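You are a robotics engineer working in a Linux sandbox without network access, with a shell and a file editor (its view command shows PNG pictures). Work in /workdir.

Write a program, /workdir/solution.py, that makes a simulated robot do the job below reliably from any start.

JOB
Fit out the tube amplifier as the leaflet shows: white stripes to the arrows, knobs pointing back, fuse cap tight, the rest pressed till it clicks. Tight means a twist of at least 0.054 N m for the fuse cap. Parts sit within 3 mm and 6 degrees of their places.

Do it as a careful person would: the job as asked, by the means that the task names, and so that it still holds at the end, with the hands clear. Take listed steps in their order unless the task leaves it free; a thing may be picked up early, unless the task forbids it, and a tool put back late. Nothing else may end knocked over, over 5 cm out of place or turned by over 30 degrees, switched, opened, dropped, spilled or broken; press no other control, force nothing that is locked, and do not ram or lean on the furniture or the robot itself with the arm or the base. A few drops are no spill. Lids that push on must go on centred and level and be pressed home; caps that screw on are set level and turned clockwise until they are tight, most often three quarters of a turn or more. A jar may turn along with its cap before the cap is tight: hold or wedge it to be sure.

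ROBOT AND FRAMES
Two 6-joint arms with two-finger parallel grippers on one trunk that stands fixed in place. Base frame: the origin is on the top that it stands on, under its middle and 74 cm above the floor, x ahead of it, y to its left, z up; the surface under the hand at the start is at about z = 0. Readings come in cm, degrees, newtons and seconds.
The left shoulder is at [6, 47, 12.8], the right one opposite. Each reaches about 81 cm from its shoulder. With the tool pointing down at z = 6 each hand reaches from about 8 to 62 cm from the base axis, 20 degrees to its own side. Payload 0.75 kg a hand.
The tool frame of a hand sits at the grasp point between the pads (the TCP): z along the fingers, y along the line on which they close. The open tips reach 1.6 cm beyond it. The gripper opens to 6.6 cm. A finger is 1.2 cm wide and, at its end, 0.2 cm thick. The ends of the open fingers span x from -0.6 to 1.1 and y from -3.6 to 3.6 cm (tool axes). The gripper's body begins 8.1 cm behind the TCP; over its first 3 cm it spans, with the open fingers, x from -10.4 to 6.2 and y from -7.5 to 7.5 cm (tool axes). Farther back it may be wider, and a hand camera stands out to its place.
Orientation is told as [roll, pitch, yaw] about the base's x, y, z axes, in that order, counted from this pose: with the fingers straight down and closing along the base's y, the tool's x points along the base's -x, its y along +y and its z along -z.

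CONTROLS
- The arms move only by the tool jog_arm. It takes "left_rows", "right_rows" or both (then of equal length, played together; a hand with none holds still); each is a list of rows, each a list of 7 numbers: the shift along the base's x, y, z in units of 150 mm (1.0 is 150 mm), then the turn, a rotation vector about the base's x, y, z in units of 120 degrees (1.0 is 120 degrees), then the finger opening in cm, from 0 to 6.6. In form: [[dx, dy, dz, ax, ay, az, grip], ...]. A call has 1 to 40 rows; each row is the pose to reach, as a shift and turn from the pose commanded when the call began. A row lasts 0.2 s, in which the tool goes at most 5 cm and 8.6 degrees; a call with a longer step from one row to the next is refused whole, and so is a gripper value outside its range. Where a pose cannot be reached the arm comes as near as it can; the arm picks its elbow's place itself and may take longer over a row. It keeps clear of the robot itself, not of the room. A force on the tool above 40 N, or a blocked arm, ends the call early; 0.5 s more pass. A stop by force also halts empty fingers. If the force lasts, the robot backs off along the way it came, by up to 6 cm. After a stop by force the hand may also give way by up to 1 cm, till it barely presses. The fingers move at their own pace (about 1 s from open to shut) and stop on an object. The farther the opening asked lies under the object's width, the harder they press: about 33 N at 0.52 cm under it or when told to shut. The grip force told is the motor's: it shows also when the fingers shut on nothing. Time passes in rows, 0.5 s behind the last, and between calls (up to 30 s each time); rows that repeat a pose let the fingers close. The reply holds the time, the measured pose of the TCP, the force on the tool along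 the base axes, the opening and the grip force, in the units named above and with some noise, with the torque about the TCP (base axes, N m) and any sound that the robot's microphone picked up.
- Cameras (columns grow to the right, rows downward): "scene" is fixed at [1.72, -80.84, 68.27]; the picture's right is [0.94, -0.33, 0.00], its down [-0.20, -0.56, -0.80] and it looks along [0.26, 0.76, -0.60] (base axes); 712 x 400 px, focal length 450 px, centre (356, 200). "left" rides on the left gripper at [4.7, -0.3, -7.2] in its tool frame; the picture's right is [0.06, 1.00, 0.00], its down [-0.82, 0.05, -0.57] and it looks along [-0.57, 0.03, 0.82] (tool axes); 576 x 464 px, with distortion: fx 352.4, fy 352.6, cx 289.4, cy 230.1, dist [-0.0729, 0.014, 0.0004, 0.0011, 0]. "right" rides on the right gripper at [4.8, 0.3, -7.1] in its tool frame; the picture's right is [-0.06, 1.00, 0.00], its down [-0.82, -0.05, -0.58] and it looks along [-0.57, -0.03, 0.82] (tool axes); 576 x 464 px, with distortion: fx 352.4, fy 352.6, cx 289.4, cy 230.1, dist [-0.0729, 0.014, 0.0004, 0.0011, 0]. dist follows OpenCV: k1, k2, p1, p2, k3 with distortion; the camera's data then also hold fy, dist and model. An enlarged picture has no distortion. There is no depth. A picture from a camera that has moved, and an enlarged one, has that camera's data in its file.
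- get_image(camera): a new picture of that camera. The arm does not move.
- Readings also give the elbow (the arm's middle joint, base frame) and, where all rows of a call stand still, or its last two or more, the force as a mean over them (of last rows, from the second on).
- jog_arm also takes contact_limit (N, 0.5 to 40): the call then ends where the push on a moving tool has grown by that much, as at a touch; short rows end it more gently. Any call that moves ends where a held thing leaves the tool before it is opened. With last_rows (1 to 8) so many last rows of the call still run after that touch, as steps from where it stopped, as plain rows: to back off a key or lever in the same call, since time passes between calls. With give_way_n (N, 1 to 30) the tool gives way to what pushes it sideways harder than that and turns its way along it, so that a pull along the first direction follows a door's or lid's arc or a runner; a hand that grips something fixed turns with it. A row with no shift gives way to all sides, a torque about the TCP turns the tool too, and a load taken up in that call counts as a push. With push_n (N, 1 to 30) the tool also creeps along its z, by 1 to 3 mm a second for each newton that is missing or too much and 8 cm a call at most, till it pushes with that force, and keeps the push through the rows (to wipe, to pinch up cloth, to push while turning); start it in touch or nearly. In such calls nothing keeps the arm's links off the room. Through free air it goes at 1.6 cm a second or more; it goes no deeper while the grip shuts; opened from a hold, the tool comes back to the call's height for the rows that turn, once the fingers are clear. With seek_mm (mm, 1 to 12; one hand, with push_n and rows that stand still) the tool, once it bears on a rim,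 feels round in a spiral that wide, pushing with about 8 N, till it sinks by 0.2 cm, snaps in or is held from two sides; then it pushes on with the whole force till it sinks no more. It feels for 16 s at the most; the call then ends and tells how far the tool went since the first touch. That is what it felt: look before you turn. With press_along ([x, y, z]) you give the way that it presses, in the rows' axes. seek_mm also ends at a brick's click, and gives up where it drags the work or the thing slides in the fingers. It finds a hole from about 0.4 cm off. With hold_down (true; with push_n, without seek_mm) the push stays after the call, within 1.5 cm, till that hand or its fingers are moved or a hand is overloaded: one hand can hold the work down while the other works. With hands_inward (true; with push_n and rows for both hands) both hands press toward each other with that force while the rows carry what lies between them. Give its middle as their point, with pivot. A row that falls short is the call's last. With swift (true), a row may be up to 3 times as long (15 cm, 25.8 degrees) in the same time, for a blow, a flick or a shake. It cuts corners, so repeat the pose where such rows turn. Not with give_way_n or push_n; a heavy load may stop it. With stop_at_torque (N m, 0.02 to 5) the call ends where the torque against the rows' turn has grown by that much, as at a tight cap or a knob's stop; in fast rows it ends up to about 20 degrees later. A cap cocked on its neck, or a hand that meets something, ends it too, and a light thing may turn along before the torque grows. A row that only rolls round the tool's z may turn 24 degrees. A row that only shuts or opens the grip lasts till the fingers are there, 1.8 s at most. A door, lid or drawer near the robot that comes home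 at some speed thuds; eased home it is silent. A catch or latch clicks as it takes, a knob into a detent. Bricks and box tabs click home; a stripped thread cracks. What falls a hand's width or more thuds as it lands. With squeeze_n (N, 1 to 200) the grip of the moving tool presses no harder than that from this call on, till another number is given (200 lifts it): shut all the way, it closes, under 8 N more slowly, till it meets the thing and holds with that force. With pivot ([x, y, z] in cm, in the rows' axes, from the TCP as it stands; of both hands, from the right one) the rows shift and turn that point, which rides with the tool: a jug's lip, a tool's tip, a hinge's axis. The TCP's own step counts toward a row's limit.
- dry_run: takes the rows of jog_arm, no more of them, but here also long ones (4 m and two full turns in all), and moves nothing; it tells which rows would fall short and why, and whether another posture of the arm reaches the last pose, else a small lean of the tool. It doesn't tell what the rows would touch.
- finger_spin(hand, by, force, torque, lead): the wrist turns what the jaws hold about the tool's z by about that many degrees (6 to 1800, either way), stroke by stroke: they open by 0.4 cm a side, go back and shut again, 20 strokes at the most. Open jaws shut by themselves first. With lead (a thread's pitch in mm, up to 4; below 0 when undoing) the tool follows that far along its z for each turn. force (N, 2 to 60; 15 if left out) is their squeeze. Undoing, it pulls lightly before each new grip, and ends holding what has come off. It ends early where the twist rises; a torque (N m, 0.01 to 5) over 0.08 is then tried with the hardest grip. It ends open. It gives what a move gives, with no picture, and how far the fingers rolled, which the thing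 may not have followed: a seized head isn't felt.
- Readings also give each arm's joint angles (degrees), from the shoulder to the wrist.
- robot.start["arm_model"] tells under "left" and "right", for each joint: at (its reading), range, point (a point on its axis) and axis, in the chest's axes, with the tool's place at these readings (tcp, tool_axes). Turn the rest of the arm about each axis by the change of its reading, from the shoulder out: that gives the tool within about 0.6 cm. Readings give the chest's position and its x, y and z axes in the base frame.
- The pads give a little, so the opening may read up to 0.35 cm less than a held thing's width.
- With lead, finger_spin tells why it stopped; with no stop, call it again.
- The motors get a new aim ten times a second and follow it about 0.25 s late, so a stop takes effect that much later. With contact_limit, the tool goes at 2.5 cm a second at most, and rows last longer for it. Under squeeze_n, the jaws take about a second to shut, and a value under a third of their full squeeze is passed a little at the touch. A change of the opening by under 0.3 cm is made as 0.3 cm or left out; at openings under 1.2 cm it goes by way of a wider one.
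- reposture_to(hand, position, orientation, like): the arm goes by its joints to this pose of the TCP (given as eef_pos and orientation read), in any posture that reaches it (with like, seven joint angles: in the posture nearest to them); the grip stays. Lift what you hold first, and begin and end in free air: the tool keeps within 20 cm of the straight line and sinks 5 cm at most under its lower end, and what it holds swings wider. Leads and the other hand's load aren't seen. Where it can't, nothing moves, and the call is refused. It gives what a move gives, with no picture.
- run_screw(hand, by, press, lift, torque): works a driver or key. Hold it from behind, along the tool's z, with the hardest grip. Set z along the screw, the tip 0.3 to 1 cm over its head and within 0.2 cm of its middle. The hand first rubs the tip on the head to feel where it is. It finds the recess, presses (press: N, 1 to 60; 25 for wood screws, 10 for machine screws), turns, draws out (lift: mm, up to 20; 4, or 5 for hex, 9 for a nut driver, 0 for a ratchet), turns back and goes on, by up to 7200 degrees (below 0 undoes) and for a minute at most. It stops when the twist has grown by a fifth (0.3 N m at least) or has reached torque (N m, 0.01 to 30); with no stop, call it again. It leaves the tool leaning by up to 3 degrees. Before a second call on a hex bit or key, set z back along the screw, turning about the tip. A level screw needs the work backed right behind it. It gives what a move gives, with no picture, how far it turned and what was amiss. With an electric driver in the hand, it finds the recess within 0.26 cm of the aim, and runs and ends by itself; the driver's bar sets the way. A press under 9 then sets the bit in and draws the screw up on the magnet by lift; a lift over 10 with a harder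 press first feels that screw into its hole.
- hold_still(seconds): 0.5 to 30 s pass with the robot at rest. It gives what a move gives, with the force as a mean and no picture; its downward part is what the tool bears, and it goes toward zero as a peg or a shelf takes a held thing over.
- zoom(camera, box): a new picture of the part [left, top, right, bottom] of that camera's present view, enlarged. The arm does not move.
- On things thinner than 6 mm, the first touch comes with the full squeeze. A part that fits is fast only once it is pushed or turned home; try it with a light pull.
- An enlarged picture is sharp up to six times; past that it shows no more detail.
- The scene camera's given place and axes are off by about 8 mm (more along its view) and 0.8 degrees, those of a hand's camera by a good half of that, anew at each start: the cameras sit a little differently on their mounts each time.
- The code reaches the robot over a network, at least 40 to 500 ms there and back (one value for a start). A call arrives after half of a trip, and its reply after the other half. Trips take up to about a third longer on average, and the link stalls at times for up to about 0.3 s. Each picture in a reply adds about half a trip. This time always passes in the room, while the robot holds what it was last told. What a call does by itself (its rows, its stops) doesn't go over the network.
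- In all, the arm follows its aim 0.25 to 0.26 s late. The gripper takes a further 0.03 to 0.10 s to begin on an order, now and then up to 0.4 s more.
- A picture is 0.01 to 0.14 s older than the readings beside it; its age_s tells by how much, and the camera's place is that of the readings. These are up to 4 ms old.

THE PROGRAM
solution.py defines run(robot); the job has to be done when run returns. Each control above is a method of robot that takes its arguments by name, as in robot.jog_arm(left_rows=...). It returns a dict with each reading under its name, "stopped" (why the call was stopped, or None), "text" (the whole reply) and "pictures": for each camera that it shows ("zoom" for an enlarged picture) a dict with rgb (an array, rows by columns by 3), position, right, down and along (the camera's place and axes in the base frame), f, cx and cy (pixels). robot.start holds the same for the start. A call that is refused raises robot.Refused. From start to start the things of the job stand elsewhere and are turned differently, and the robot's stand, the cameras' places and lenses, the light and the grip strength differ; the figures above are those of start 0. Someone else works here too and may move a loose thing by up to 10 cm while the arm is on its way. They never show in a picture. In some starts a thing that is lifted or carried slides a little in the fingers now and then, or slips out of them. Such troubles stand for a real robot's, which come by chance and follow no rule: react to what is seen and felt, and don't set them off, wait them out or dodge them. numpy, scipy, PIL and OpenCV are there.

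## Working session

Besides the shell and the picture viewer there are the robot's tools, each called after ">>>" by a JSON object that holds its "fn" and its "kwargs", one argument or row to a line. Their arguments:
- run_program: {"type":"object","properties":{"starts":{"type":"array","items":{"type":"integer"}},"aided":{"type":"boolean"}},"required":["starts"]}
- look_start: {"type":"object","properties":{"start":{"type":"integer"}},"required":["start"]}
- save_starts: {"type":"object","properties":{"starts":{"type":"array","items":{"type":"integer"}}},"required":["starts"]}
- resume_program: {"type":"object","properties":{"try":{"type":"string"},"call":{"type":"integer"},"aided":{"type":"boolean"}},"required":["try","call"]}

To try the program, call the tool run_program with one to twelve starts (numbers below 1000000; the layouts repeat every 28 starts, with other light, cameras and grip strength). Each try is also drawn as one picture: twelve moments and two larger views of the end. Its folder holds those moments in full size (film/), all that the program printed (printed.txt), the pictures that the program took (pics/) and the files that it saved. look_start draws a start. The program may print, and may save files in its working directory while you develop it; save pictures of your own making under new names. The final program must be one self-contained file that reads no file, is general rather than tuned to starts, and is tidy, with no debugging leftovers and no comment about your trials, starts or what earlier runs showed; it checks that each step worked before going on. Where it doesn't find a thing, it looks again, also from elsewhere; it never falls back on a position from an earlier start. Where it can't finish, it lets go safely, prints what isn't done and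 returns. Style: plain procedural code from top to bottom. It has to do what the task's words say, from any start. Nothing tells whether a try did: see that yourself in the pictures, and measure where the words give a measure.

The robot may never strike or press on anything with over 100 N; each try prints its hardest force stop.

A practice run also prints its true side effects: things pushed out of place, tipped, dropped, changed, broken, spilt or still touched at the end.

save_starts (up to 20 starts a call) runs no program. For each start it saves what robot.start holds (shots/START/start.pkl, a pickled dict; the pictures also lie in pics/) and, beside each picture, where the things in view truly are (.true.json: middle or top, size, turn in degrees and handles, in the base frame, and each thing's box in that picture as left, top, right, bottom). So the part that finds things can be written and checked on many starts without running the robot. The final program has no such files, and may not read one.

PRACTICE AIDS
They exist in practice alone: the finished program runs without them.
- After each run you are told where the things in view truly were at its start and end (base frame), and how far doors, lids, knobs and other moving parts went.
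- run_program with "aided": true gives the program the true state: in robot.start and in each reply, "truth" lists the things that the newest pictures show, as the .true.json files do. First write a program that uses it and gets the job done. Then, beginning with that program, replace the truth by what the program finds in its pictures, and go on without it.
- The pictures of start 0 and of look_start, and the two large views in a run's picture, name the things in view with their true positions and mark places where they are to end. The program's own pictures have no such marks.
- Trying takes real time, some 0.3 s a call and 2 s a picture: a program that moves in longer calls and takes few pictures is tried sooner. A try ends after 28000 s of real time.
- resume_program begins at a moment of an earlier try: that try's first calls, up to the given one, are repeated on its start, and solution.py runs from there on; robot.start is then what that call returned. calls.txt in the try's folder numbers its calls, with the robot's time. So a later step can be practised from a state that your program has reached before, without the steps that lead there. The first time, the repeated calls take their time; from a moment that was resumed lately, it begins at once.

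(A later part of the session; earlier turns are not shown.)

```bash
cd /workdir; cat src/11_planning.py src/12_handling.py
```

```text
# ---------------------------------------------------------------- choosing grasps
# A grasp is the tool's pose in the part's frame. Those of a kind form a grid: the height at which the
# pads meet the part, the tool's tilt away from coming down the axis, and its turn about the axis.

GRIP_HEIGHTS = {'capacitor': (2, 3.3, 4.6, 5.8), 'rectifier': (1.1, 5.7, 9.2), 'power': (1, 3.2, 4.8, 6.4),
                'preamp': (0.8, 1.6, 2.5, 3.4), 'shield': (0.9, 2.2, 3.6, 5), 'fuse': (0.4, 1.0, 1.6, 2.2, 2.8),
                'cap': (1.3, 2.1), 'jewel': (0.95,), 'knob': (1.5,)}
TILTS, TURNS = np.arange(-165, 181, 15) * DEG, np.arange(0, 360, 15) * DEG
SPARE = 1.2  # how much wider than a part the fingers open
BACK_OFF = 5.0  # from how far the fingers go straight up to a part
HOVER = 1.4  # how high over its first touch a part is measured
MOST_LEAN = {'cap': 10}  # degrees from the vertical at which a hand may fit a part
HAND_OVER_COST, HOPELESS = 2.5, 1000.0
SET_DOWN_COST = {kind: 6.0 if kind in SHORT_PARTS else 14.0 for kind in OUTLINES}


def grasps_of(kind):
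    """All grasps of a kind, the widths that they grip, and how ill they suit the part itself."""
    if kind not in world['grasps']:
        height, tilt, azimuth = grid(GRIP_HEIGHTS[kind], TILTS, TURNS)
        radius = radius_at(kind, height)
        beyond = np.clip(radius - 0.45, 0.25, 0.8)
        grasps = turn(Z, azimuth) @ shift(0, 0, height) @ turn(Y, np.pi + tilt) @ shift(0, 0, beyond - FINGER_TIP)
        cost = np.zeros(len(grasps))
        for i in range(0, len(grasps), len(TURNS)):
            gap = gap_between(carry(grasps[i], gripper_balls(2 * radius[i])), part_balls(kind))
            body = gap_between(carry(grasps[i], BODY_BALLS), part_balls(kind))
            cost[i:i + len(TURNS)] = 0 if gap > -0.12 and body > 0.8 else HOPELESS
        world['grasps'][kind] = grasps, 2 * radius, cost
    return world['grasps'][kind]


def pinches_of(kind):
    """Shallow grasps for getting a part out of a tight spot, from the side or end to end, and their widths."""
    heights = outline(kind)[0]
    ends = (0.4, heights[-1] - 1.2) if kind in ('preamp', 'shield') else ()
    height, tilt, azimuth = grid(GRIP_HEIGHTS[kind] + ends, TILTS, np.arange(0, 360, 10) * DEG)
    grasps, widths = turn(Z, azimuth) @ shift(0, 0, height) @ turn(Y, np.pi + tilt), 2 * radius_at(kind, height)
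    if np.ptp(heights) < OPEN - 0.5:
        azimuth, side, aside = grid(np.arange(0, 360, 10) * DEG, (-90 * DEG, 90 * DEG), (-0.4, -0.2, 0, 0.2, 0.4))
        lengthwise = shift(*middle_of(kind)) @ turn(Z, azimuth) @ turn(X, side) @ shift(aside - 0.1, 0, 0)
        grasps, widths = np.vstack([grasps, lengthwise]), np.r_[widths, np.full(len(side), np.ptp(heights))]
    grasps = grasps @ shift(0, 0, 0.3 - FINGER_TIP)
    clear = gap_between(carry(grasps, BODY_BALLS), part_balls(kind)) > 0.8
    for width in np.unique(widths):
        clear[widths == width] &= gap_between(carry(grasps[widths == width], finger_balls(width)), part_balls(kind)) > -0.12
    return grasps[clear], widths[clear]


def reach_costs(hand, tools, openings, solids, moves, least_gap=0.12):
    """The cost of having the open hand at each tool pose and at each of the moves' (n, 3) offsets from it."""
    q, ok = joints_for(hand, tools)
    gap, margin = np.full(len(tools), 4.0), joint_margin(q)
    for move in [np.zeros(3)] + moves:
        moved, reached = joints_for(hand, shift(*move.T) @ tools)
        ok &= reached & (np.abs(moved - q).max(-1) < 45 * DEG)
        margin = np.minimum(margin, joint_margin(moved))
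        for opening in np.unique(openings[ok]):
            some = np.flatnonzero(ok & (openings == opening))
            gap[some] = np.minimum(gap[some], clearance(hand, moved[some], solids, opening, other=False))
        ok &= gap > least_gap
    awkward = np.maximum(1 - np.c_[margin, q[:, 2] - 30 * DEG, q[:, 4]] / np.radians((12, 25, 30)), 0).sum(1)
    for count, tried in enumerate(world['tried'], 1):
        awkward += 2 * count * np.exp(-np.square(difference(tried, tools) / np.repeat((0.6, 4), 3)).sum(-1))
    return np.where(ok & (margin > 2 * DEG), 0.4 / np.maximum(gap - least_gap + 0.12, 0.1) + 1.5 * awkward, HOPELESS)


def pick_costs(hand, tools, openings, solids, most_roll=0.3, least_gap=0.12):
    """The cost of taking a resting part up, or of setting one down, with each of the tool poses."""
    back, up = -tools[:, :3, Z], np.array([0, 0, 1.0])
    closing, lean = np.abs(tools[:, Z, Y]), angle_between(back, up)
    cost = np.full(len(tools), HOPELESS)
    some = (closing < most_roll) & (lean < 92 * DEG)
    if some.any():
        cost[some] = reach_costs(hand, tools[some], openings[some], solids, [2 * back[some], BACK_OFF * back[some], 4 * up], least_gap)
    return cost + 2 * closing + 0.5 * lean ** 2


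def fit_costs(hand, kind, tools, widths, solids):
    """The cost of bringing a part home with each of the tool poses."""
    back, up = -tools[:, :3, Z], np.array([0, 0, 1.0])
    lean = angle_between(back, up)
    cost = np.full(len(tools), HOPELESS)
    some = lean < MOST_LEAN.get(kind, 92) * DEG
    rise = (ENTRY[kind] + HOVER) * up
    if some.any():
        cost[some] = reach_costs(hand, tools[some], widths[some] + SPARE, solids, [rise / 2, rise, 3 * back[some]])
    return cost + 1.5 * lean ** 2


def crowding(grasp, width, grasps, widths):
    """The cost of passing a part from one grasp to each of the others."""
    giver, gap = carry(grasp, gripper_balls(width + SPARE / 2)), np.zeros(len(grasps))
    for other in np.unique(widths):
        gap[widths == other] = gap_between(carry(grasps[widths == other], gripper_balls(other + SPARE / 2)), giver)
    return np.where(gap > 0.3, HAND_OVER_COST + 0.8 / np.maximum(gap, 0.1), HOPELESS)


def passing_costs(kind):
    """The cost of passing a part from each of its grasps to each other one."""
    if kind not in world['passes']:
        grasps, widths, misfit = grasps_of(kind)
        costs = np.full((len(grasps), len(grasps)), HOPELESS, np.float16)
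        for first in np.flatnonzero(misfit == 0)[::len(TURNS)]:
            row = crowding(grasps[first], widths[first], grasps, widths).reshape(-1, len(TURNS))
            costs[first:first + len(TURNS)] = [np.roll(row, step, 1).ravel() for step in range(len(TURNS))]
        world['passes'] = {kind: costs}
    return world['passes'][kind]


def any_turn(costs):
    """For each grasp, the least cost of those that differ from it only by a turn about the part's axis."""
    return np.repeat(costs.reshape(-1, len(TURNS)).min(1), len(TURNS))


def costs_to_go(part, job):
    """For each hand and grasp, the least cost of getting the part home from there."""
    kind, solids = part['kind'], surroundings(without=[part])
    grasps, widths, misfit = grasps_of(kind)
    to_go = {hand: fit_costs(hand, kind, seat_of(job) @ grasps, widths, solids) + misfit for hand in HANDS}
    if kind not in MARKS:
        to_go = {hand: any_turn(to_go[hand]) for hand in HANDS}
    for _ in range(3):
        for hand in HANDS:
            useful = to_go[OTHER[hand]] < HOPELESS
            if useful.any():
                passed = (passing_costs(kind)[:, useful] + np.float32(to_go[OTHER[hand]][useful])).min(1)
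                to_go[hand] = np.minimum(to_go[hand], passed + misfit)
    return to_go


def meeting(giver, held, taken, kind, widths):
    """A pose in free air at which one hand can take a part over from the other, or None."""
    count, taker, solids = 2500, OTHER[giver], surroundings()
    poses = frame(Rotation.random(count, RANDOM).as_matrix(), RANDOM.uniform((18, -12, 18), (46, 12, 36), (count, 3)))
    poses = poses @ shift(*-middle_of(kind))
    stances = [(giver, held, widths[0]), (taker, taken, widths[1])]
    stances += [(hand, grasp @ shift(0, 0, -6), width) for hand, grasp, width in stances]
    q, ok = zip(*(joints_for(hand, poses @ grasp) for hand, grasp, _ in stances))
    q = np.array(q)
    ease = np.minimum(joint_margin(q).min(0), q[..., 4].min(0) - 15 * DEG)
    some = np.flatnonzero(np.all(ok, 0) & (ease > 4 * DEG) & (np.abs(q[:2] - q[2:]).max((0, 2)) < 40 * DEG))
    cost = 0.08 * poses[:, Z, 3] - 3 * np.minimum(ease, 20 * DEG) + 0.15 * length(q[:2] - REST).sum(0)
    some = some[np.argsort(cost[some])[:60]]
    if len(some) == 0:
        return None
    balls = [arm_balls(hand, joints[some], width + SPARE) for (hand, _, width), joints in zip(stances, q)]
    clear = gap_to_solids(carry(poses[some], part_balls(kind)), solids) > 2.5
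    for i, (hand, _, width) in enumerate(stances):
        clear &= clearance(hand, q[i][some], solids, width + SPARE, other=False) > 2
        clear &= gap_between(balls[i][:, -ARM_BALL_COUNT:], balls[1 - i % 2]) > 1.5
    return poses[some[clear][0]] if clear.any() else None


# ---------------------------------------------------------------- handling

PADS = np.array([0, 0, 1.0])  # where the fingers bear on a part, in the tool frame
NO_FURTHER = {'left': 0, 'right': 0}  # the costs to go where any grasp will do


def centred(in_tool):
    """A part's pose in the tool frame once the pads have squared it up between them."""
    axis, spot = in_tool[:3, Z], apply(in_tool, (0, 0, apply(inverse(in_tool), PADS)[Z]))
    if abs(axis[Y]) > 0.7:
        return in_tool
    square = nudge(np.r_[np.cross(axis, unit(axis * (1, 0, 1))), 0, 0, 0])
    return shift(spot[X], 0, spot[Z]) @ square @ shift(*-spot) @ in_tool


def reach_for(hand, pose):
    q = joints_for(hand, pose)[0]
    if joint_margin(q) < -3 * DEG:
        raise Setback(f'the {hand} arm does not reach there')
    travel(hand, q)


def ease_to(hand, goal, stride=0.8):
    """Go a short way in a straight line and settle there; meeting anything is a setback."""
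    if glide(hand, goal, stride)['stopped']:
        raise Setback(f'the {hand} hand was stopped on its way')
    settle(hand, goal)


def close_on(hand, part, grasp, width, spare=SPARE):
    """Go up to a part, make sure of its pose with the hand's own camera, and shut the fingers on it."""
    kind, pose = part['kind'], pose_of(part)
    world['tried'].append(pose @ grasp)
    set_fingers(hand, width + SPARE)
    reach_for(hand, pose @ grasp @ shift(0, 0, -BACK_OFF))
    picture = take_picture(hand, apply(pose, middle_of(kind)), size_of(kind) + 1)
    pose = pose_of(part)
    freedom = free_on_top(0.1) if part['holder'] is None else free_in_fingers(tool_pose(part['holder']), 0.05)
    seen, fit = fit_edges(kind, pose, [picture], freedom, surroundings(without=[part]))
    print('  relook', round(fit, 2), difference(pose, seen)[3:].round(2))  # DEBUG
    if fit < 0.4:
        raise Setback(f'the {kind} is not where it was')
    try:
        if spare < SPARE:
            set_fingers(hand, width + spare)
        ease_to(hand, seen @ grasp @ shift(0, 0, -2.5))
        ease_to(hand, seen @ grasp)
        held = set_fingers(hand, 0)
        if not max(width - 0.6, width / 2) < held < width + 0.6:
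            raise Setback(f'the fingers shut to {held:.1f} cm, which is not the {kind}')
    except Setback:
        set_fingers(hand, width + spare)
        glide(hand, seen @ grasp @ shift(0, 0, -BACK_OFF))
        raise
    part.update(holder=hand, width=held, mark_seen=False, in_tool=centred(inverse(tool_pose(hand)) @ seen))


def let_go(hand, back=BACK_OFF):
    """Open the fingers a little and draw them back along themselves."""
    set_fingers(hand, world[hand]['width'] + SPARE)
    glide(hand, tool_pose(hand) @ shift(0, 0, -back), stride=1.0)


def best_pick(kind, pose, solids, to_go=NO_FURTHER):
    """The least cost of getting a resting part home, and the hand, grasp, width and spare opening to begin with."""
    grasps, widths, misfit = grasps_of(kind)
    choices = []
    for hand in HANDS:
        costs = pick_costs(hand, pose @ grasps, widths + SPARE, solids) + np.minimum(to_go[hand], misfit + SET_DOWN_COST[kind])
        choices.append((costs.min(), hand, grasps[costs.argmin()], widths[costs.argmin()], SPARE))
    if min(choice[0] for choice in choices) > SET_DOWN_COST[kind] + 2:
        grasps, widths = pinches_of(kind)
        for hand in HANDS:
            costs = pick_costs(hand, pose @ grasps, widths + SPARE / 2, solids, 0.55, -0.15) + SET_DOWN_COST[kind] + 2
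            choices.append((costs.min(), hand, grasps[costs.argmin()], widths[costs.argmin()], SPARE / 2))
    return min(choices, key=lambda choice: choice[0])


def pick_up(part, to_go=NO_FURTHER):
    cost, hand, *grip = best_pick(part['kind'], part['pose'], surroundings(without=[part]), to_go)
    if cost >= HOPELESS:
        raise Setback(f"there is no way to take the {part['kind']}")
    print('  pick', hand, describe(grip[0]), grip[2], cost.round(1))  # DEBUG
    rest(OTHER[hand])
    close_on(hand, part, *grip)
    glide(hand, shift(0, 0, 4) @ tool_pose(hand), stride=0.8)


def set_down(part, to_go=NO_FURTHER):
    """Lay a held part on a free spot of the table, so that it is easy to take anew."""
    kind, hand, solids, count = part['kind'], part['holder'], surroundings(), 4000
    spots = TABLE_SPOTS[(np.abs(TABLE_SPOTS[:, :2] - (28, 0)) < (22, 32)).all(1)]
    spots = spots[gap_at(spots + (0, 0, 1), solids) > min(size_of(kind) + 1.5, 3.9)]
    rests = rest_poses(kind)
    rests = rests[usual(kind, rests) | (kind in SHORT_PARTS)]
    headings, spins = turn(Z, RANDOM.uniform(0, 2 * np.pi, (2, count)))
    poses = shift(*RANDOM.choice(spots, count).T) @ headings @ RANDOM.choice(rests, count) @ spins
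    poses = poses[gap_to_solids(carry(poses, part_balls(kind)), solids) > 1.5]
    costs = pick_costs(hand, poses @ inverse(part['in_tool']), np.full(len(poses), part['width'] + SPARE), solids, 0.55)
    costs += 4 * ~usual(kind, poses)
    some = np.argsort(costs + 0.05 * np.abs(poses[:, Y, 3]) + RANDOM.uniform(0, 1, len(poses)))[:16]
    if costs[some].min() >= HOPELESS:
        raise Setback(f'there is no place to set the {kind} down')
    solids += [solid for job in JOBS for solid in part_solids(job[0], seat_of(job))]
    pose = poses[min(some, key=lambda i: costs[i] + min(best_pick(kind, poses[i], solids, to_go)[0], 100))]
    print('  set down', pose[:3, 3], pose[Z, Z].round(1))  # DEBUG
    rest(OTHER[hand])
    reach_for(hand, shift(0, 0, 4) @ pose @ inverse(part['in_tool']))
    measure_held(part)
    ease_to(hand, over(part, pose, 0.8))
    press(hand, over(part, pose, 0), apply(part['in_tool'], middle_of(kind)), 7)
    ease_off(hand)
    part.update(holder=None, pose=pose)
    let_go(hand)


def taking_costs(part, to_go):
    """The cost of getting a held part home through the other hand, for each grasp of that hand."""
    grasps, widths, _ = grasps_of(part['kind'])
    return crowding(inverse(part['in_tool']), part['width'], grasps, widths) + to_go[OTHER[part['holder']]]


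def hand_over(part, to_go):
    """Pass a held part to the other hand; tells whether there was a way to."""
    kind, giver = part['kind'], part['holder']
    taker, (grasps, widths, _) = OTHER[giver], grasps_of(kind)
    for measured in (False, True):
        costs = taking_costs(part, to_go)
        for best in np.argsort(costs)[:12]:
            place = meeting(giver, inverse(part['in_tool']), grasps[best], kind, (part['width'], widths[best]))
            if place is not None and costs[best] < HOPELESS:
                break
        else:
            return False
        rest(taker)
        reach_for(giver, place @ inverse(part['in_tool']))
        if not measured:
            measure_held(part)
    print('  pass', taker, describe(grasps[best]), costs[best].round(1), place[:3, 3].round())  # DEBUG
    close_on(taker, part, grasps[best], widths[best])
    let_go(giver, 6)
    rest(giver)
    return True


def show_mark(part):
    """Hold a part up in free air with its mark towards the other hand's camera, and measure it there."""
    kind, hand = part['kind'], part['holder']
    for azimuth, roll in zip(RANDOM.normal(0, 20 * DEG, 20), RANDOM.uniform(0, 2 * np.pi, 20)):
        viewer = cameras_looking(middle_of(kind), 20, 70 * DEG, azimuth, roll) @ inverse(world[OTHER[hand]]['mount'])
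        place = meeting(hand, inverse(part['in_tool']), viewer, kind, (part['width'], OPEN))
        if place is not None:
            reach_for(hand, place @ inverse(part['in_tool']))
            measure_held(part)
            break
    if not part['mark_seen']:
        part['in_tool'] = part['in_tool'] @ turn(Z, 100 * DEG)


def best_seat(part, job):
    """The cost of fitting a held part as it is held, and its seat, turned to suit the arm where that is free."""
    kind = part['kind']
    seats = seat_of(job) @ turn(Z, np.zeros(1) if kind in MARKS else TURNS)
    costs = fit_costs(part['holder'], kind, seats @ inverse(part['in_tool']), np.full(len(seats), part['width']), surroundings())
    return costs.min(), seats[costs.argmin()]


def bring_over(part, job):
    """Get a part into a hand that can fit it and hold it, measured, over its seat; gives the seat."""
    kind, to_go = part['kind'], costs_to_go(part, job)
    for _ in range(8):
        if part['holder'] is None:
            measure_resting(part)
            pick_up(part, to_go)
        cost, seat = best_seat(part, job)
        passing, setting_down = taking_costs(part, to_go).min(), SET_DOWN_COST[kind]
        if cost < min(passing, setting_down):
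            planned = over(part, seat, ENTRY[kind] + HOVER)
            print('  hover', part['holder'], cost.round(1), (joints_for(part['holder'], planned)[0] / DEG).round())  # DEBUG
            rest(OTHER[part['holder']])
            reach_for(part['holder'], planned)
            measure_held(part)
            change = difference(planned, over(part, seat, ENTRY[kind] + HOVER))
            if kind in MARKS and not part['mark_seen']:
                show_mark(part)
            elif length(change[:3]) < 12 * DEG and length(change[3:]) < 0.8:
                return seat
        elif passing > setting_down or not hand_over(part, to_go):
            set_down(part, to_go)
    raise Setback(f'no grasp of the {kind} that would fit it has come about')
```

```bash
cd /workdir; cat src/13_seating.py src/14_job.py src/06_parts.py
```

```text
# ---------------------------------------------------------------- seating

STANDS = {'capacitor': 0.75, 'rectifier': 0.75, 'power': 0.75, 'preamp': 0.4, 'shield': 0.45, 'jewel': 0.5,
          'knob': 0.85}  # how high over its seat a part can be let go without toppling
SECOND_RIM = {'shield': 0.8, 'cap': 1.15}  # how high over its seat a part meets a narrower mouth than the first
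THREAD_START, THREAD_PITCH = 0.45, 0.14  # of the fuse holder, over the cap's seat
CAP_WIDTH, CAP_GRIP = 2.26, 3.4  # the TCP is this high over the cap's foot while it is turned
TIGHT_TWIST = 0.11  # N m beyond free turning: twice what the job asks, for the readings' noise


def over(part, seat, height, aside=(0, 0)):
    """The tool pose that holds a part over its seat."""
    return shift(*aside, height) @ seat @ inverse(part['in_tool'])


def lower_end(part):
    return np.array([0, 0, outline(part['kind'])[0][0]])


def from_seat(part, seat):
    """How far the lower end of a part is from where it is to be."""
    return apply(pose_of(part), lower_end(part)) - apply(seat, lower_end(part))


def press(hand, home, point, most, until=-0.8):
    """Push a point of the tool straight down towards where a pose puts it; once it bears, it may slide sideways.

    It stops at a click, at the force `most` or at the height `until`, and leaves the push on.
    """
    arm = world[hand]
    trace = []  # DEBUG
    for _ in range(45):
        now = apply(tool_pose(hand), point)
        off, push = now - apply(home, point), arm['force'][Z]
        trace.append(f'{off[Z]:.2f}:{push:.0f}' + ('' if length(off[:2]) < 0.1 else f'({length(off[:2]):.2f})'))  # DEBUG
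        if world['clicked'] or push > most or off[Z] < until:
            break
        step, more = np.clip((off[Z] - until) / 4, 0.25, 0.8), 0.0
        if push > 4:
            home, step, more = shift(*off[:2], 0) @ home, 0.06, 2.5
        strain = arm['strain'] + strain_for(hand, now, np.array([0, 0, -more]))
        if jog(hand, [joints_for(hand, shift(0, 0, off[Z] - step) @ home)[0]] * REST_ROWS, strain)['cut_short']:
            break
    print('  ', ' '.join(trace), 'CLICK' * world['clicked'])  # DEBUG


def ease_off(hand):
    jog(hand, [world[hand]['q']] * 2 * REST_ROWS)


def find_way_in(part, seat, entry):
    """Dab a held part down at the likeliest spots not yet tried; tells whether it sinks in instead of landing on a rim."""
    hand, end = part['holder'], apply(part['in_tool'], lower_end(part))
    spots = np.c_[(*grid(np.arange(-0.4, 0.41, 0.04), np.arange(-0.4, 0.41, 0.04)),)]
    caught = np.exp(-(length(spots[:, None] - spots) / 0.12) ** 2)
    belief = (1 + (length(spots) / 0.13) ** 2) ** -2
    for miss in world['misses']:
        belief *= 1 - 0.5 * np.exp(-(length(spots - miss) / 0.12) ** 2)
    press(hand, over(part, seat, 0), end, 7, entry + 1.8)
    for _ in range(3 if from_seat(part, seat)[Z] < entry + 2 else 0):
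        aside = spots[(caught @ belief).argmax()]
        settle(hand, over(part, seat, entry + 0.25, aside), end)
        press(hand, over(part, seat, 0, aside), end, 7, entry - 0.4)
        off = from_seat(part, seat)
        print('     dab', aside, off)  # DEBUG
        if off[Z] < entry - 0.25:
            return True
        ease_off(hand)
        if from_seat(part, seat)[Z] < entry - 0.25:
            return True
        world['misses'].append(off[:2])
        belief *= 1 - 0.85 * np.exp(-(length(spots - off[:2]) / 0.12) ** 2)
        glide(hand, over(part, seat, entry + 0.25, off[:2]))
    return False


def enter(part, job):
    """Bring a part over its seat and into the seat's mouth, measuring it anew after a few misses; gives the seat."""
    mouths = [heights[job[0]] for heights in (ENTRY, SECOND_RIM) if job[0] in heights]
    for _ in range(4):
        seat = bring_over(part, job)
        checkpoint(f'hover{JOBS.index(job)}')  # DEBUG
        if all(find_way_in(part, seat, entry) for entry in mouths):
            return seat
        glide(part['holder'], over(part, seat, mouths[0] + HOVER, from_seat(part, seat)[:2]), stride=0.8)
    raise Setback(f'the {job[0]} does not find its way in')


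def push_in(part, seat, most, until=-0.8):
    """Go on down with a part that has found its way in."""
    home = over(part, seat, 0, from_seat(part, seat)[:2])
    press(part['holder'], home, apply(part['in_tool'], lower_end(part)), most, until)
    ease_off(part['holder'])


def press_on_top(part):
    """Press a part that stands loose in its seat home with the fingertips."""
    kind = part['kind']
    opening = {'shield': 1.7, 'jewel': 0}.get(kind, 0.8)
    heights, radii = outline(kind)
    top = apply(part['pose'], (0, 0, heights[radii >= opening / 2].max()))
    tilt, azimuth = grid(np.arange(-45, 46, 15) * DEG, TURNS)
    corner = np.c_[0.1 - 0.55 * np.sign(tilt), 0 * tilt, np.full(len(tilt), FINGER_TIP)]
    tools = shift(*top) @ turn(Z, azimuth) @ turn(Y, np.pi + tilt) @ shift(*-corner.T)
    rises = [np.array([0, 0, rise]) for rise in (-0.5, 3.0)]
    solids = surroundings(without=[other for other in world['parts'] if other['job'] and other['job'][1] == part['job'][1]])
    costs = np.array([reach_costs(hand, tools, 0 * tilt + opening, solids, rises) + 4 * tilt ** 2 for hand in HANDS])
    side, best = np.unravel_index(costs.argmin(), costs.shape)
    if costs[side, best] >= HOPELESS:
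        raise Setback(f'there is no way to press on the {kind}')
    hand = HANDS[side]
    world['tried'].append(tools[best])
    print('  top', hand, round(tilt[best] / DEG), costs[side, best].round(1))  # DEBUG
    rest(OTHER[hand])
    reach_for(hand, shift(0, 0, 3) @ tools[best])
    set_fingers(hand, opening)
    ease_to(hand, shift(0, 0, 0.7) @ tools[best])
    press(hand, tools[best], corner[best], 37, -1.3)
    ease_off(hand)
    glide(hand, shift(0, 0, 3) @ tools[best])


def press_home(part, seat):
    """Push a held part in till it clicks, or at least till it stands by itself."""
    kind = part['kind']
    push_in(part, seat, 29)
    if not world['clicked']:
        slid = max(0.15 - from_seat(part, seat)[Z], 0)  # it cannot be below its seat: the fingers have slid down it
        part['in_tool'] = part['in_tool'] @ shift(0, 0, slid)
        measure_held(part)
        off = from_seat(part, seat)
        print('  no click at', off)  # DEBUG
        if off[Z] > STANDS[kind] or length(off[:2]) > 0.4 or pose_of(part)[Z, Z] < 0.95:
            raise Setback(f'the {kind} stops {length(off):.1f} cm from its seat')


def lower_in(part, seat):
    """Lower the fuse into its holder, or the cap onto the holder's neck."""
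    until, highest = (0.15, 0.8) if part['kind'] == 'fuse' else (THREAD_START - 0.1, THREAD_START + 0.3)
    push_in(part, seat, 5.5, until)
    if from_seat(part, seat)[Z] > highest:
        raise Setback(f"the {part['kind']} sticks on its way in")


def free_stroke(hand, part, seat):
    """Joint positions, 8 degrees of the wrist apart, for the longest turn that a hand can give the cap."""
    q = joints_for(hand, seat @ shift(0, 0, CAP_GRIP) @ FINGERS_DOWN @ world[hand]['fingers'])[0]
    q = np.c_[np.tile(q[:5], (41, 1)), np.arange(-160, 161, 8) * DEG]
    free = (joint_margin(q) > 2 * DEG) & (clearance(hand, q, surroundings([part]), CAP_WIDTH + SPARE, other=False) > 0.3)
    runs = np.split(np.arange(len(q)), np.flatnonzero(np.diff(free)) + 1)
    return q[max((run[free[run]] for run in runs), key=len)[:17]]


def twist(hand, steps, limit, sink):
    """Grip the cap and turn it clockwise step by step till the twist passes a limit; gives the twists felt."""
    if abs(set_fingers(hand, 0, squeeze_n=15) - CAP_WIDTH) > 0.5:
        raise Setback('the cap is not between the fingers')
    start, twists = joints_for(hand, shift(0, 0, -sink) @ tool_pose(hand))[0], []
    for step in range(steps):
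        rolls = np.outer(step + np.array([1 / 3, 2 / 3, 1, 1, 1]), (0, 0, 0, 0, 0, 16 * DEG))
        reply = jog(hand, list(start + rolls))
        twists.append(-np.dot(reply[hand + '_ft_torque'], tool_pose(hand)[:3, Z]))
        if twists[-1] > limit or length(world[hand]['force']) > 22 or reply['cut_short']:
            break
    print('  twist', np.round(twists, 2), world[hand]['force'], end=' ')  # DEBUG
    set_fingers(hand, CAP_WIDTH + SPARE, squeeze_n=200)
    return twists


def tighten(part, seat):
    """Turn the cap down, stroke by stroke, until two strokes running meet a twist well over that of free turning."""
    hand, stroke = max(((hand, free_stroke(hand, part, seat)) for hand in HANDS), key=lambda choice: len(choice[1]))
    if len(stroke) < 3:
        raise Setback('there is no room to turn the cap')
    start, rise = tool_pose(hand, stroke[0]), np.clip(from_seat(part, seat)[Z], 0, THREAD_START)
    rest(OTHER[hand])
    set_fingers(hand, CAP_WIDTH + SPARE)
    reach_for(hand, shift(0, 0, 3) @ start)
    free, stiff, turned = [], 0, 0
    while stiff < 2 and turned < 7:
        ease_to(hand, shift(0, 0, max(rise - THREAD_PITCH * turned, 0)) @ start)
        limit = np.median(free or [0.1]) + TIGHT_TWIST
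        twists = twist(hand, (len(stroke) - 1) // 2, limit, 0.15 if turned < 0.5 else 0)
        print(truth_of(dict(part, pose=seat)))  # DEBUG
        stiff = (stiff + 1 if len(twists) < 3 else 1) if twists[-1] > limit else 0
        free += twists[:-1]
        turned += len(twists) * 16 / 360
    glide(hand, shift(0, 0, 3) @ tool_pose(hand))
    if stiff < 2:
        raise Setback('the cap does not get tight')


# ---------------------------------------------------------------- the job

ATTEMPTS = 5


def loose_parts():
    return [part for part in world['parts'] if part['job'] is None]


def held_parts():
    return [part for part in world['parts'] if part['holder'] is not None]


def choose_part(kind):
    """Of the loose parts of a kind, the one that is held or else the easiest to take."""
    loose = [part for part in loose_parts() if part['kind'] == kind]
    if not loose:
        raise Setback(f'no loose {kind} is to be seen')
    return min(loose, key=lambda part: -1 if part['holder'] else best_pick(kind, part['pose'], surroundings([part]))[0])


def clear_the_way(job):
    """Move aside any loose part that could no longer be taken once the job's part stands in its seat."""
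    for part in loose_parts():
        kind, solids = part['kind'], surroundings([part])
        later = solids + part_solids(job[0], seat_of(job))
        if best_pick(kind, part['pose'], later)[0] >= HOPELESS > best_pick(kind, part['pose'], solids)[0]:
            print('  clearing', kind)  # DEBUG
            measure_resting(part)
            pick_up(part)
            set_down(part)


def put_in(job):
    """Fetch a part for a job and leave it in its seat."""
    for part in held_parts():
        if part['kind'] != job[0]:
            set_down(part)
    if not held_parts():
        clear_the_way(job)
    part = choose_part(job[0])
    seat = enter(part, job)
    (press_home if job[0] in STANDS else lower_in)(part, seat)
    hand = part['holder']
    part.update(holder=None, pose=seat if world['clicked'] or job[0] == 'fuse' else pose_of(part), job=job)
    let_go(hand, 3)
    return part


def make_fast(part):
    """Get a part that stands in its seat all the way home, and make sure of it."""
    kind, seat = part['kind'], seat_of(part['job'])
    if kind == 'cap':
        tighten(part, seat)
        part['pose'] = seat
    if kind in ('fuse', 'cap'):
        measure_standing(part, seat)
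        if from_seat(part, seat)[Z] > 0.3:
            raise Setback(f'the {kind} stands too high')
    for _ in range(3 if kind in STANDS else 0):
        if not world['clicked']:
            measure_standing(part, seat)
            press_on_top(part)
    if kind in STANDS and not world['clicked']:
        raise Setback(f'the {kind} does not click')
    if kind == 'knob':
        part['pose'] = seat
        measure_standing(part, seat)
    part['pose'] = seat


def do_job(job):
    make_fast(next((part for part in world['parts'] if part['job'] == job), None) or put_in(job))


def come_free():
    """Take the push off both hands and draw them away from whatever they were working on."""
    for hand in HANDS:
        ease_off(hand)
        holding = load_of(hand) is not None
        if not holding and world[hand]['grip'] == 0:
            set_fingers(hand, world[hand]['width'] + SPARE, squeeze_n=200)
        moves = shift(0, 0, np.array([7, 4, 2])) @ tool_pose(hand) if holding else tool_pose(hand) @ shift(0, 0, np.array([-4, -2]))
        q, ok = joints_for(hand, moves)
        gaps = clearance(hand, np.vstack([world[hand]['q'], q]), surroundings(), load=load_of(hand))
        if gaps[0] < 1.5 and (ok & (gaps[1:] > gaps[0])).any():
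            glide(hand, moves[np.argmax(np.where(ok, gaps[1:], -9))], stride=0.8)


def recover(job, setbacks):
    """Try on with a part that is still held, or set it down to begin afresh; else take stock of the table."""
    come_free()
    if held_parts():
        if setbacks % 2 == 0:
            set_down(held_parts()[0])
    elif all(part['job'] != job for part in world['parts']):
        survey(photograph_table(scatter=6))


def get_ready(setbacks):
    if setbacks:
        come_free()
    overview = photograph_table(scatter=6 if setbacks else 0)
    if not world['calibrated']:
        calibrate_on_chassis(overview)
    survey(overview)


def persist(name, step):
    """Take a step, again after each setback; tells whether it has worked."""
    for setbacks in range(ATTEMPTS):
        print('==', name, setbacks)  # DEBUG
        try:
            step(setbacks)
            return True
        except (Setback, world['robot'].Refused) as setback:
            print(f'{name}: {setback}')
    return False


def finish(setbacks):
    come_free()
    for part in held_parts():
        set_down(part)
    for hand in HANDS:
        rest(hand)


def run(robot):
    begin(robot)
    left_to_do = list(JOBS)

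    def next_job(setbacks):
        if setbacks:
            recover(left_to_do[0], setbacks)
        do_job(left_to_do[0])

    if persist('getting ready', get_ready):
        checkpoint('job0')  # DEBUG
        while left_to_do and persist(left_to_do[0][0], next_job):
            left_to_do.pop(0)
            world.update(clicked=False, tried=[], misses=[])
            checkpoint(f'job{len(JOBS) - len(left_to_do)}')  # DEBUG
    persist('letting go', finish)
    print('Not done: ' + ', '.join(kind for kind, _, _ in left_to_do) if left_to_do else 'All parts are fitted.')
# ---------------------------------------------------------------- the parts
# A part's frame lies in its seat, z up along its axis and x towards its white mark. Its outline runs
# from the bottom to the top as (height, radius, material of the stretch that begins there).

OCTAL_PLUG = [(-1.3, 0, None), (-1.3, 0.4, None), (-1.15, 0.98, None)]
OUTLINES = {
    'capacitor': OCTAL_PLUG + [(0, 0.98, 'black'), (0, 1.6, 'black'), (1.16, 1.6, 'blue'), (1.18, 1.73, 'blue'),
                               (6.75, 1.73, 'blue'), (7, 1.4, None), (7, 0, None)],
    'rectifier': OCTAL_PLUG + [(0, 0.98, 'brown'), (0, 1.64, 'brown'), (2.2, 1.64, 'glass'), (2.22, 1.5, 'glass'),
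                               (5.2, 2.17, 'glass'), (6.2, 2.17, 'glass'), (8.2, 1.57, 'glass'), (9.4, 1.53, 'glass'),
                               (10.15, 1.05, 'glass'), (10.6, 0, None)],
    'power': OCTAL_PLUG + [(0, 0.98, 'black'), (0, 1.64, 'black'), (1.95, 1.64, 'glass'), (1.97, 1.53, 'glass'),
                           (7.1, 1.55, 'glass'), (7.85, 1.05, 'glass'), (8.3, 0, None)],
    'preamp': [(-0.7, 0, None), (-0.7, 0.6, None), (0, 0.6, 'glass'), (0, 0.9, 'glass'), (0.2, 1.04, 'glass'),
               (3.9, 1.04, 'glass'), (4.25, 0.75, 'glass'), (4.6, 0.15, None), (4.9, 0.12, None), (4.9, 0, None)],
    'shield': [(0, 0, None), (0, 1.4, 'silver'), (6, 1.4, None), (6, 0, None)],
    'fuse': [(0, 0, 'silver'), (0, 0.3, 'silver'), (0.65, 0.31, 'glass'), (2.55, 0.31, 'silver'), (3.2, 0.3, 'silver'),
             (3.2, 0, None)],
    'cap': [(0, 0, 'black'), (0, 1.13, 'black'), (2.4, 1.13, 'black'), (2.58, 1.03, 'black'), (2.7, 0, None)],
    'jewel': [(0, 0, None), (0, 0.95, None), (1.1, 0.95, None), (1.1, 0.8, 'red'), (1.55, 0.67, 'red'), (1.83, 0.35, 'red'),
              (1.83, 0, None)],
    'knob': [(0, 0, 'maroon'), (0, 1.59, 'maroon'), (0.2, 1.59, 'maroon'), (0.55, 1.25, 'maroon'), (1.85, 1.12, 'maroon'),
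             (2, 1, 'maroon'), (2, 0, None)],
}
MARKS = {  # the white mark's middle line from (height, radius) to (height, radius), and its width
    'capacitor': ((0.25, 1.64), (0.95, 1.64), 0.4), 'rectifier': ((0.3, 1.68), (1.9, 1.68), 0.4),
    'power': ((0.3, 1.68), (1.7, 1.68), 0.4), 'knob': ((2.03, 0.45), (2.03, 1.15), 0.24),
}
JOBS = [('capacitor', OCTAL_SOCKETS[0], DECK + 1.45), ('rectifier', OCTAL_SOCKETS[1], DECK + 1.45),
        ('power', OCTAL_SOCKETS[2], DECK + 1.45), ('power', OCTAL_SOCKETS[3], DECK + 1.45),
        ('preamp', PREAMP_SOCKETS[0], DECK + 0.8), ('preamp', PREAMP_SOCKETS[1], DECK + 0.8),
        ('shield', PREAMP_SOCKETS[0], DECK), ('shield', PREAMP_SOCKETS[1], DECK),
        ('fuse', FUSE_HOLDER, DECK), ('cap', FUSE_HOLDER, DECK + 0.9), ('jewel', PILOT_POST, DECK + 0.2),
        ('knob', SHAFTS[0], DECK + 0.4), ('knob', SHAFTS[1], DECK + 0.4)]
ENTRY = {'capacitor': 1.25, 'rectifier': 1.25, 'power': 1.25, 'preamp': 0.7, 'shield': 5.7, 'fuse': 2.05, 'cap': 2.35,
         'jewel': 0.8, 'knob': 1.15}  # how high over its seat a part can first touch
SHORT_PARTS = ('cap', 'jewel', 'knob')
BLOCK_HALF, BLOCK_TOP = (9.5, 7.2), 2.0
LEAFLET_LEAN = 36 * DEG


def outline(kind):
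    """Heights and radii of the corners of a part's outline."""
    return np.array([corner[:2] for corner in OUTLINES[kind]], float).T


def radius_at(kind, height):
    heights, radii = outline(kind)
    return np.interp(height, heights + 1e-6 * np.arange(len(heights)), radii)


def middle_of(kind):
    return np.array([0, 0, outline(kind)[0][[0, -1]].mean()])


def size_of(kind):
    """Radius of the ball about the part's middle that holds it."""
    heights, radii = outline(kind)
    return np.hypot(heights - middle_of(kind)[Z], radii).max()


def part_solids(kind, pose):
    heights, radii = outline(kind)
    if kind == 'rectifier':
        return [cylinder(pose, radii.max(), heights[0], 7.8), cylinder(pose, radius_at(kind, 7.8), 7.8, heights[-1])]
    return [cylinder(pose, radii.max(), heights[0], heights[-1])]


def part_balls(kind):
    heights, radii = outline(kind)
    along = np.arange(heights[0] + 0.3, heights[-1], 0.5)
    radius = np.minimum(radius_at(kind, along), np.minimum(along - heights[0], heights[-1] - along) + 0.1)
    return np.c_[0 * along, 0 * along, along, radius]


def rest_poses(kind):
    """The ways in which a part can rest on a level top, its middle over the origin; a long one not on its head."""
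    heights, radii = outline(kind)
    corners = np.c_[np.r_[radii, -radii], np.r_[heights, heights] - middle_of(kind)[Z]]
    tilts = np.arange(0, 181) * DEG
    rise = (corners @ [np.sin(tilts), -np.cos(tilts)]).max(0)
    padded = np.r_[rise[1], rise, rise[-2]]
    stable = (rise <= padded[:-2]) & (rise <= padded[2:]) & ((kind in SHORT_PARTS) | (tilts < 150 * DEG))
    return shift(0, 0, rise[stable]) @ turn(Y, tilts[stable]) @ shift(*-middle_of(kind))


def surface_of(kind):
    """Patches of a part's surface: their places, normals, areas and materials."""
    step = 0.2 + 0.1 * size_of(kind)
    patches = []
    for (low, inner, material), (high, outer, _) in zip(OUTLINES[kind], OUTLINES[kind][1:]):
        span = np.hypot(high - low, outer - inner)
        rings = int(round(span / step)) or int(span > 0.3)
        for share in (np.arange(rings) + 0.5) / max(rings, 1):
            height, radius = low + share * (high - low), inner + share * (outer - inner)
            count = int(2 * np.pi * radius / step) + 3
            for angle in (np.arange(count) + len(patches) % 3 / 3) * 2 * np.pi / count:
                out = np.array([np.cos(angle), np.sin(angle)])
                patches.append((np.r_[radius * out, height], np.r_[(high - low) * out, inner - outer] / span,
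                                2 * np.pi * radius * span / rings / count, material))
    return patches


def pose_of(part):
    return part['pose'] if part['holder'] is None else tool_pose(part['holder']) @ part['in_tool']


def seat_of(job):
    """Where a part is to end: stripes to the front, pointers to the back."""
    kind, (x, y), height = job
    return world['chassis'] @ shift(x, y, height) @ turn(Z, (90 if kind == 'knob' else -90) * DEG)


def turned_over(kind, pose):
    return pose @ shift(*middle_of(kind)) @ turn(X, np.pi) @ shift(*-middle_of(kind))
```

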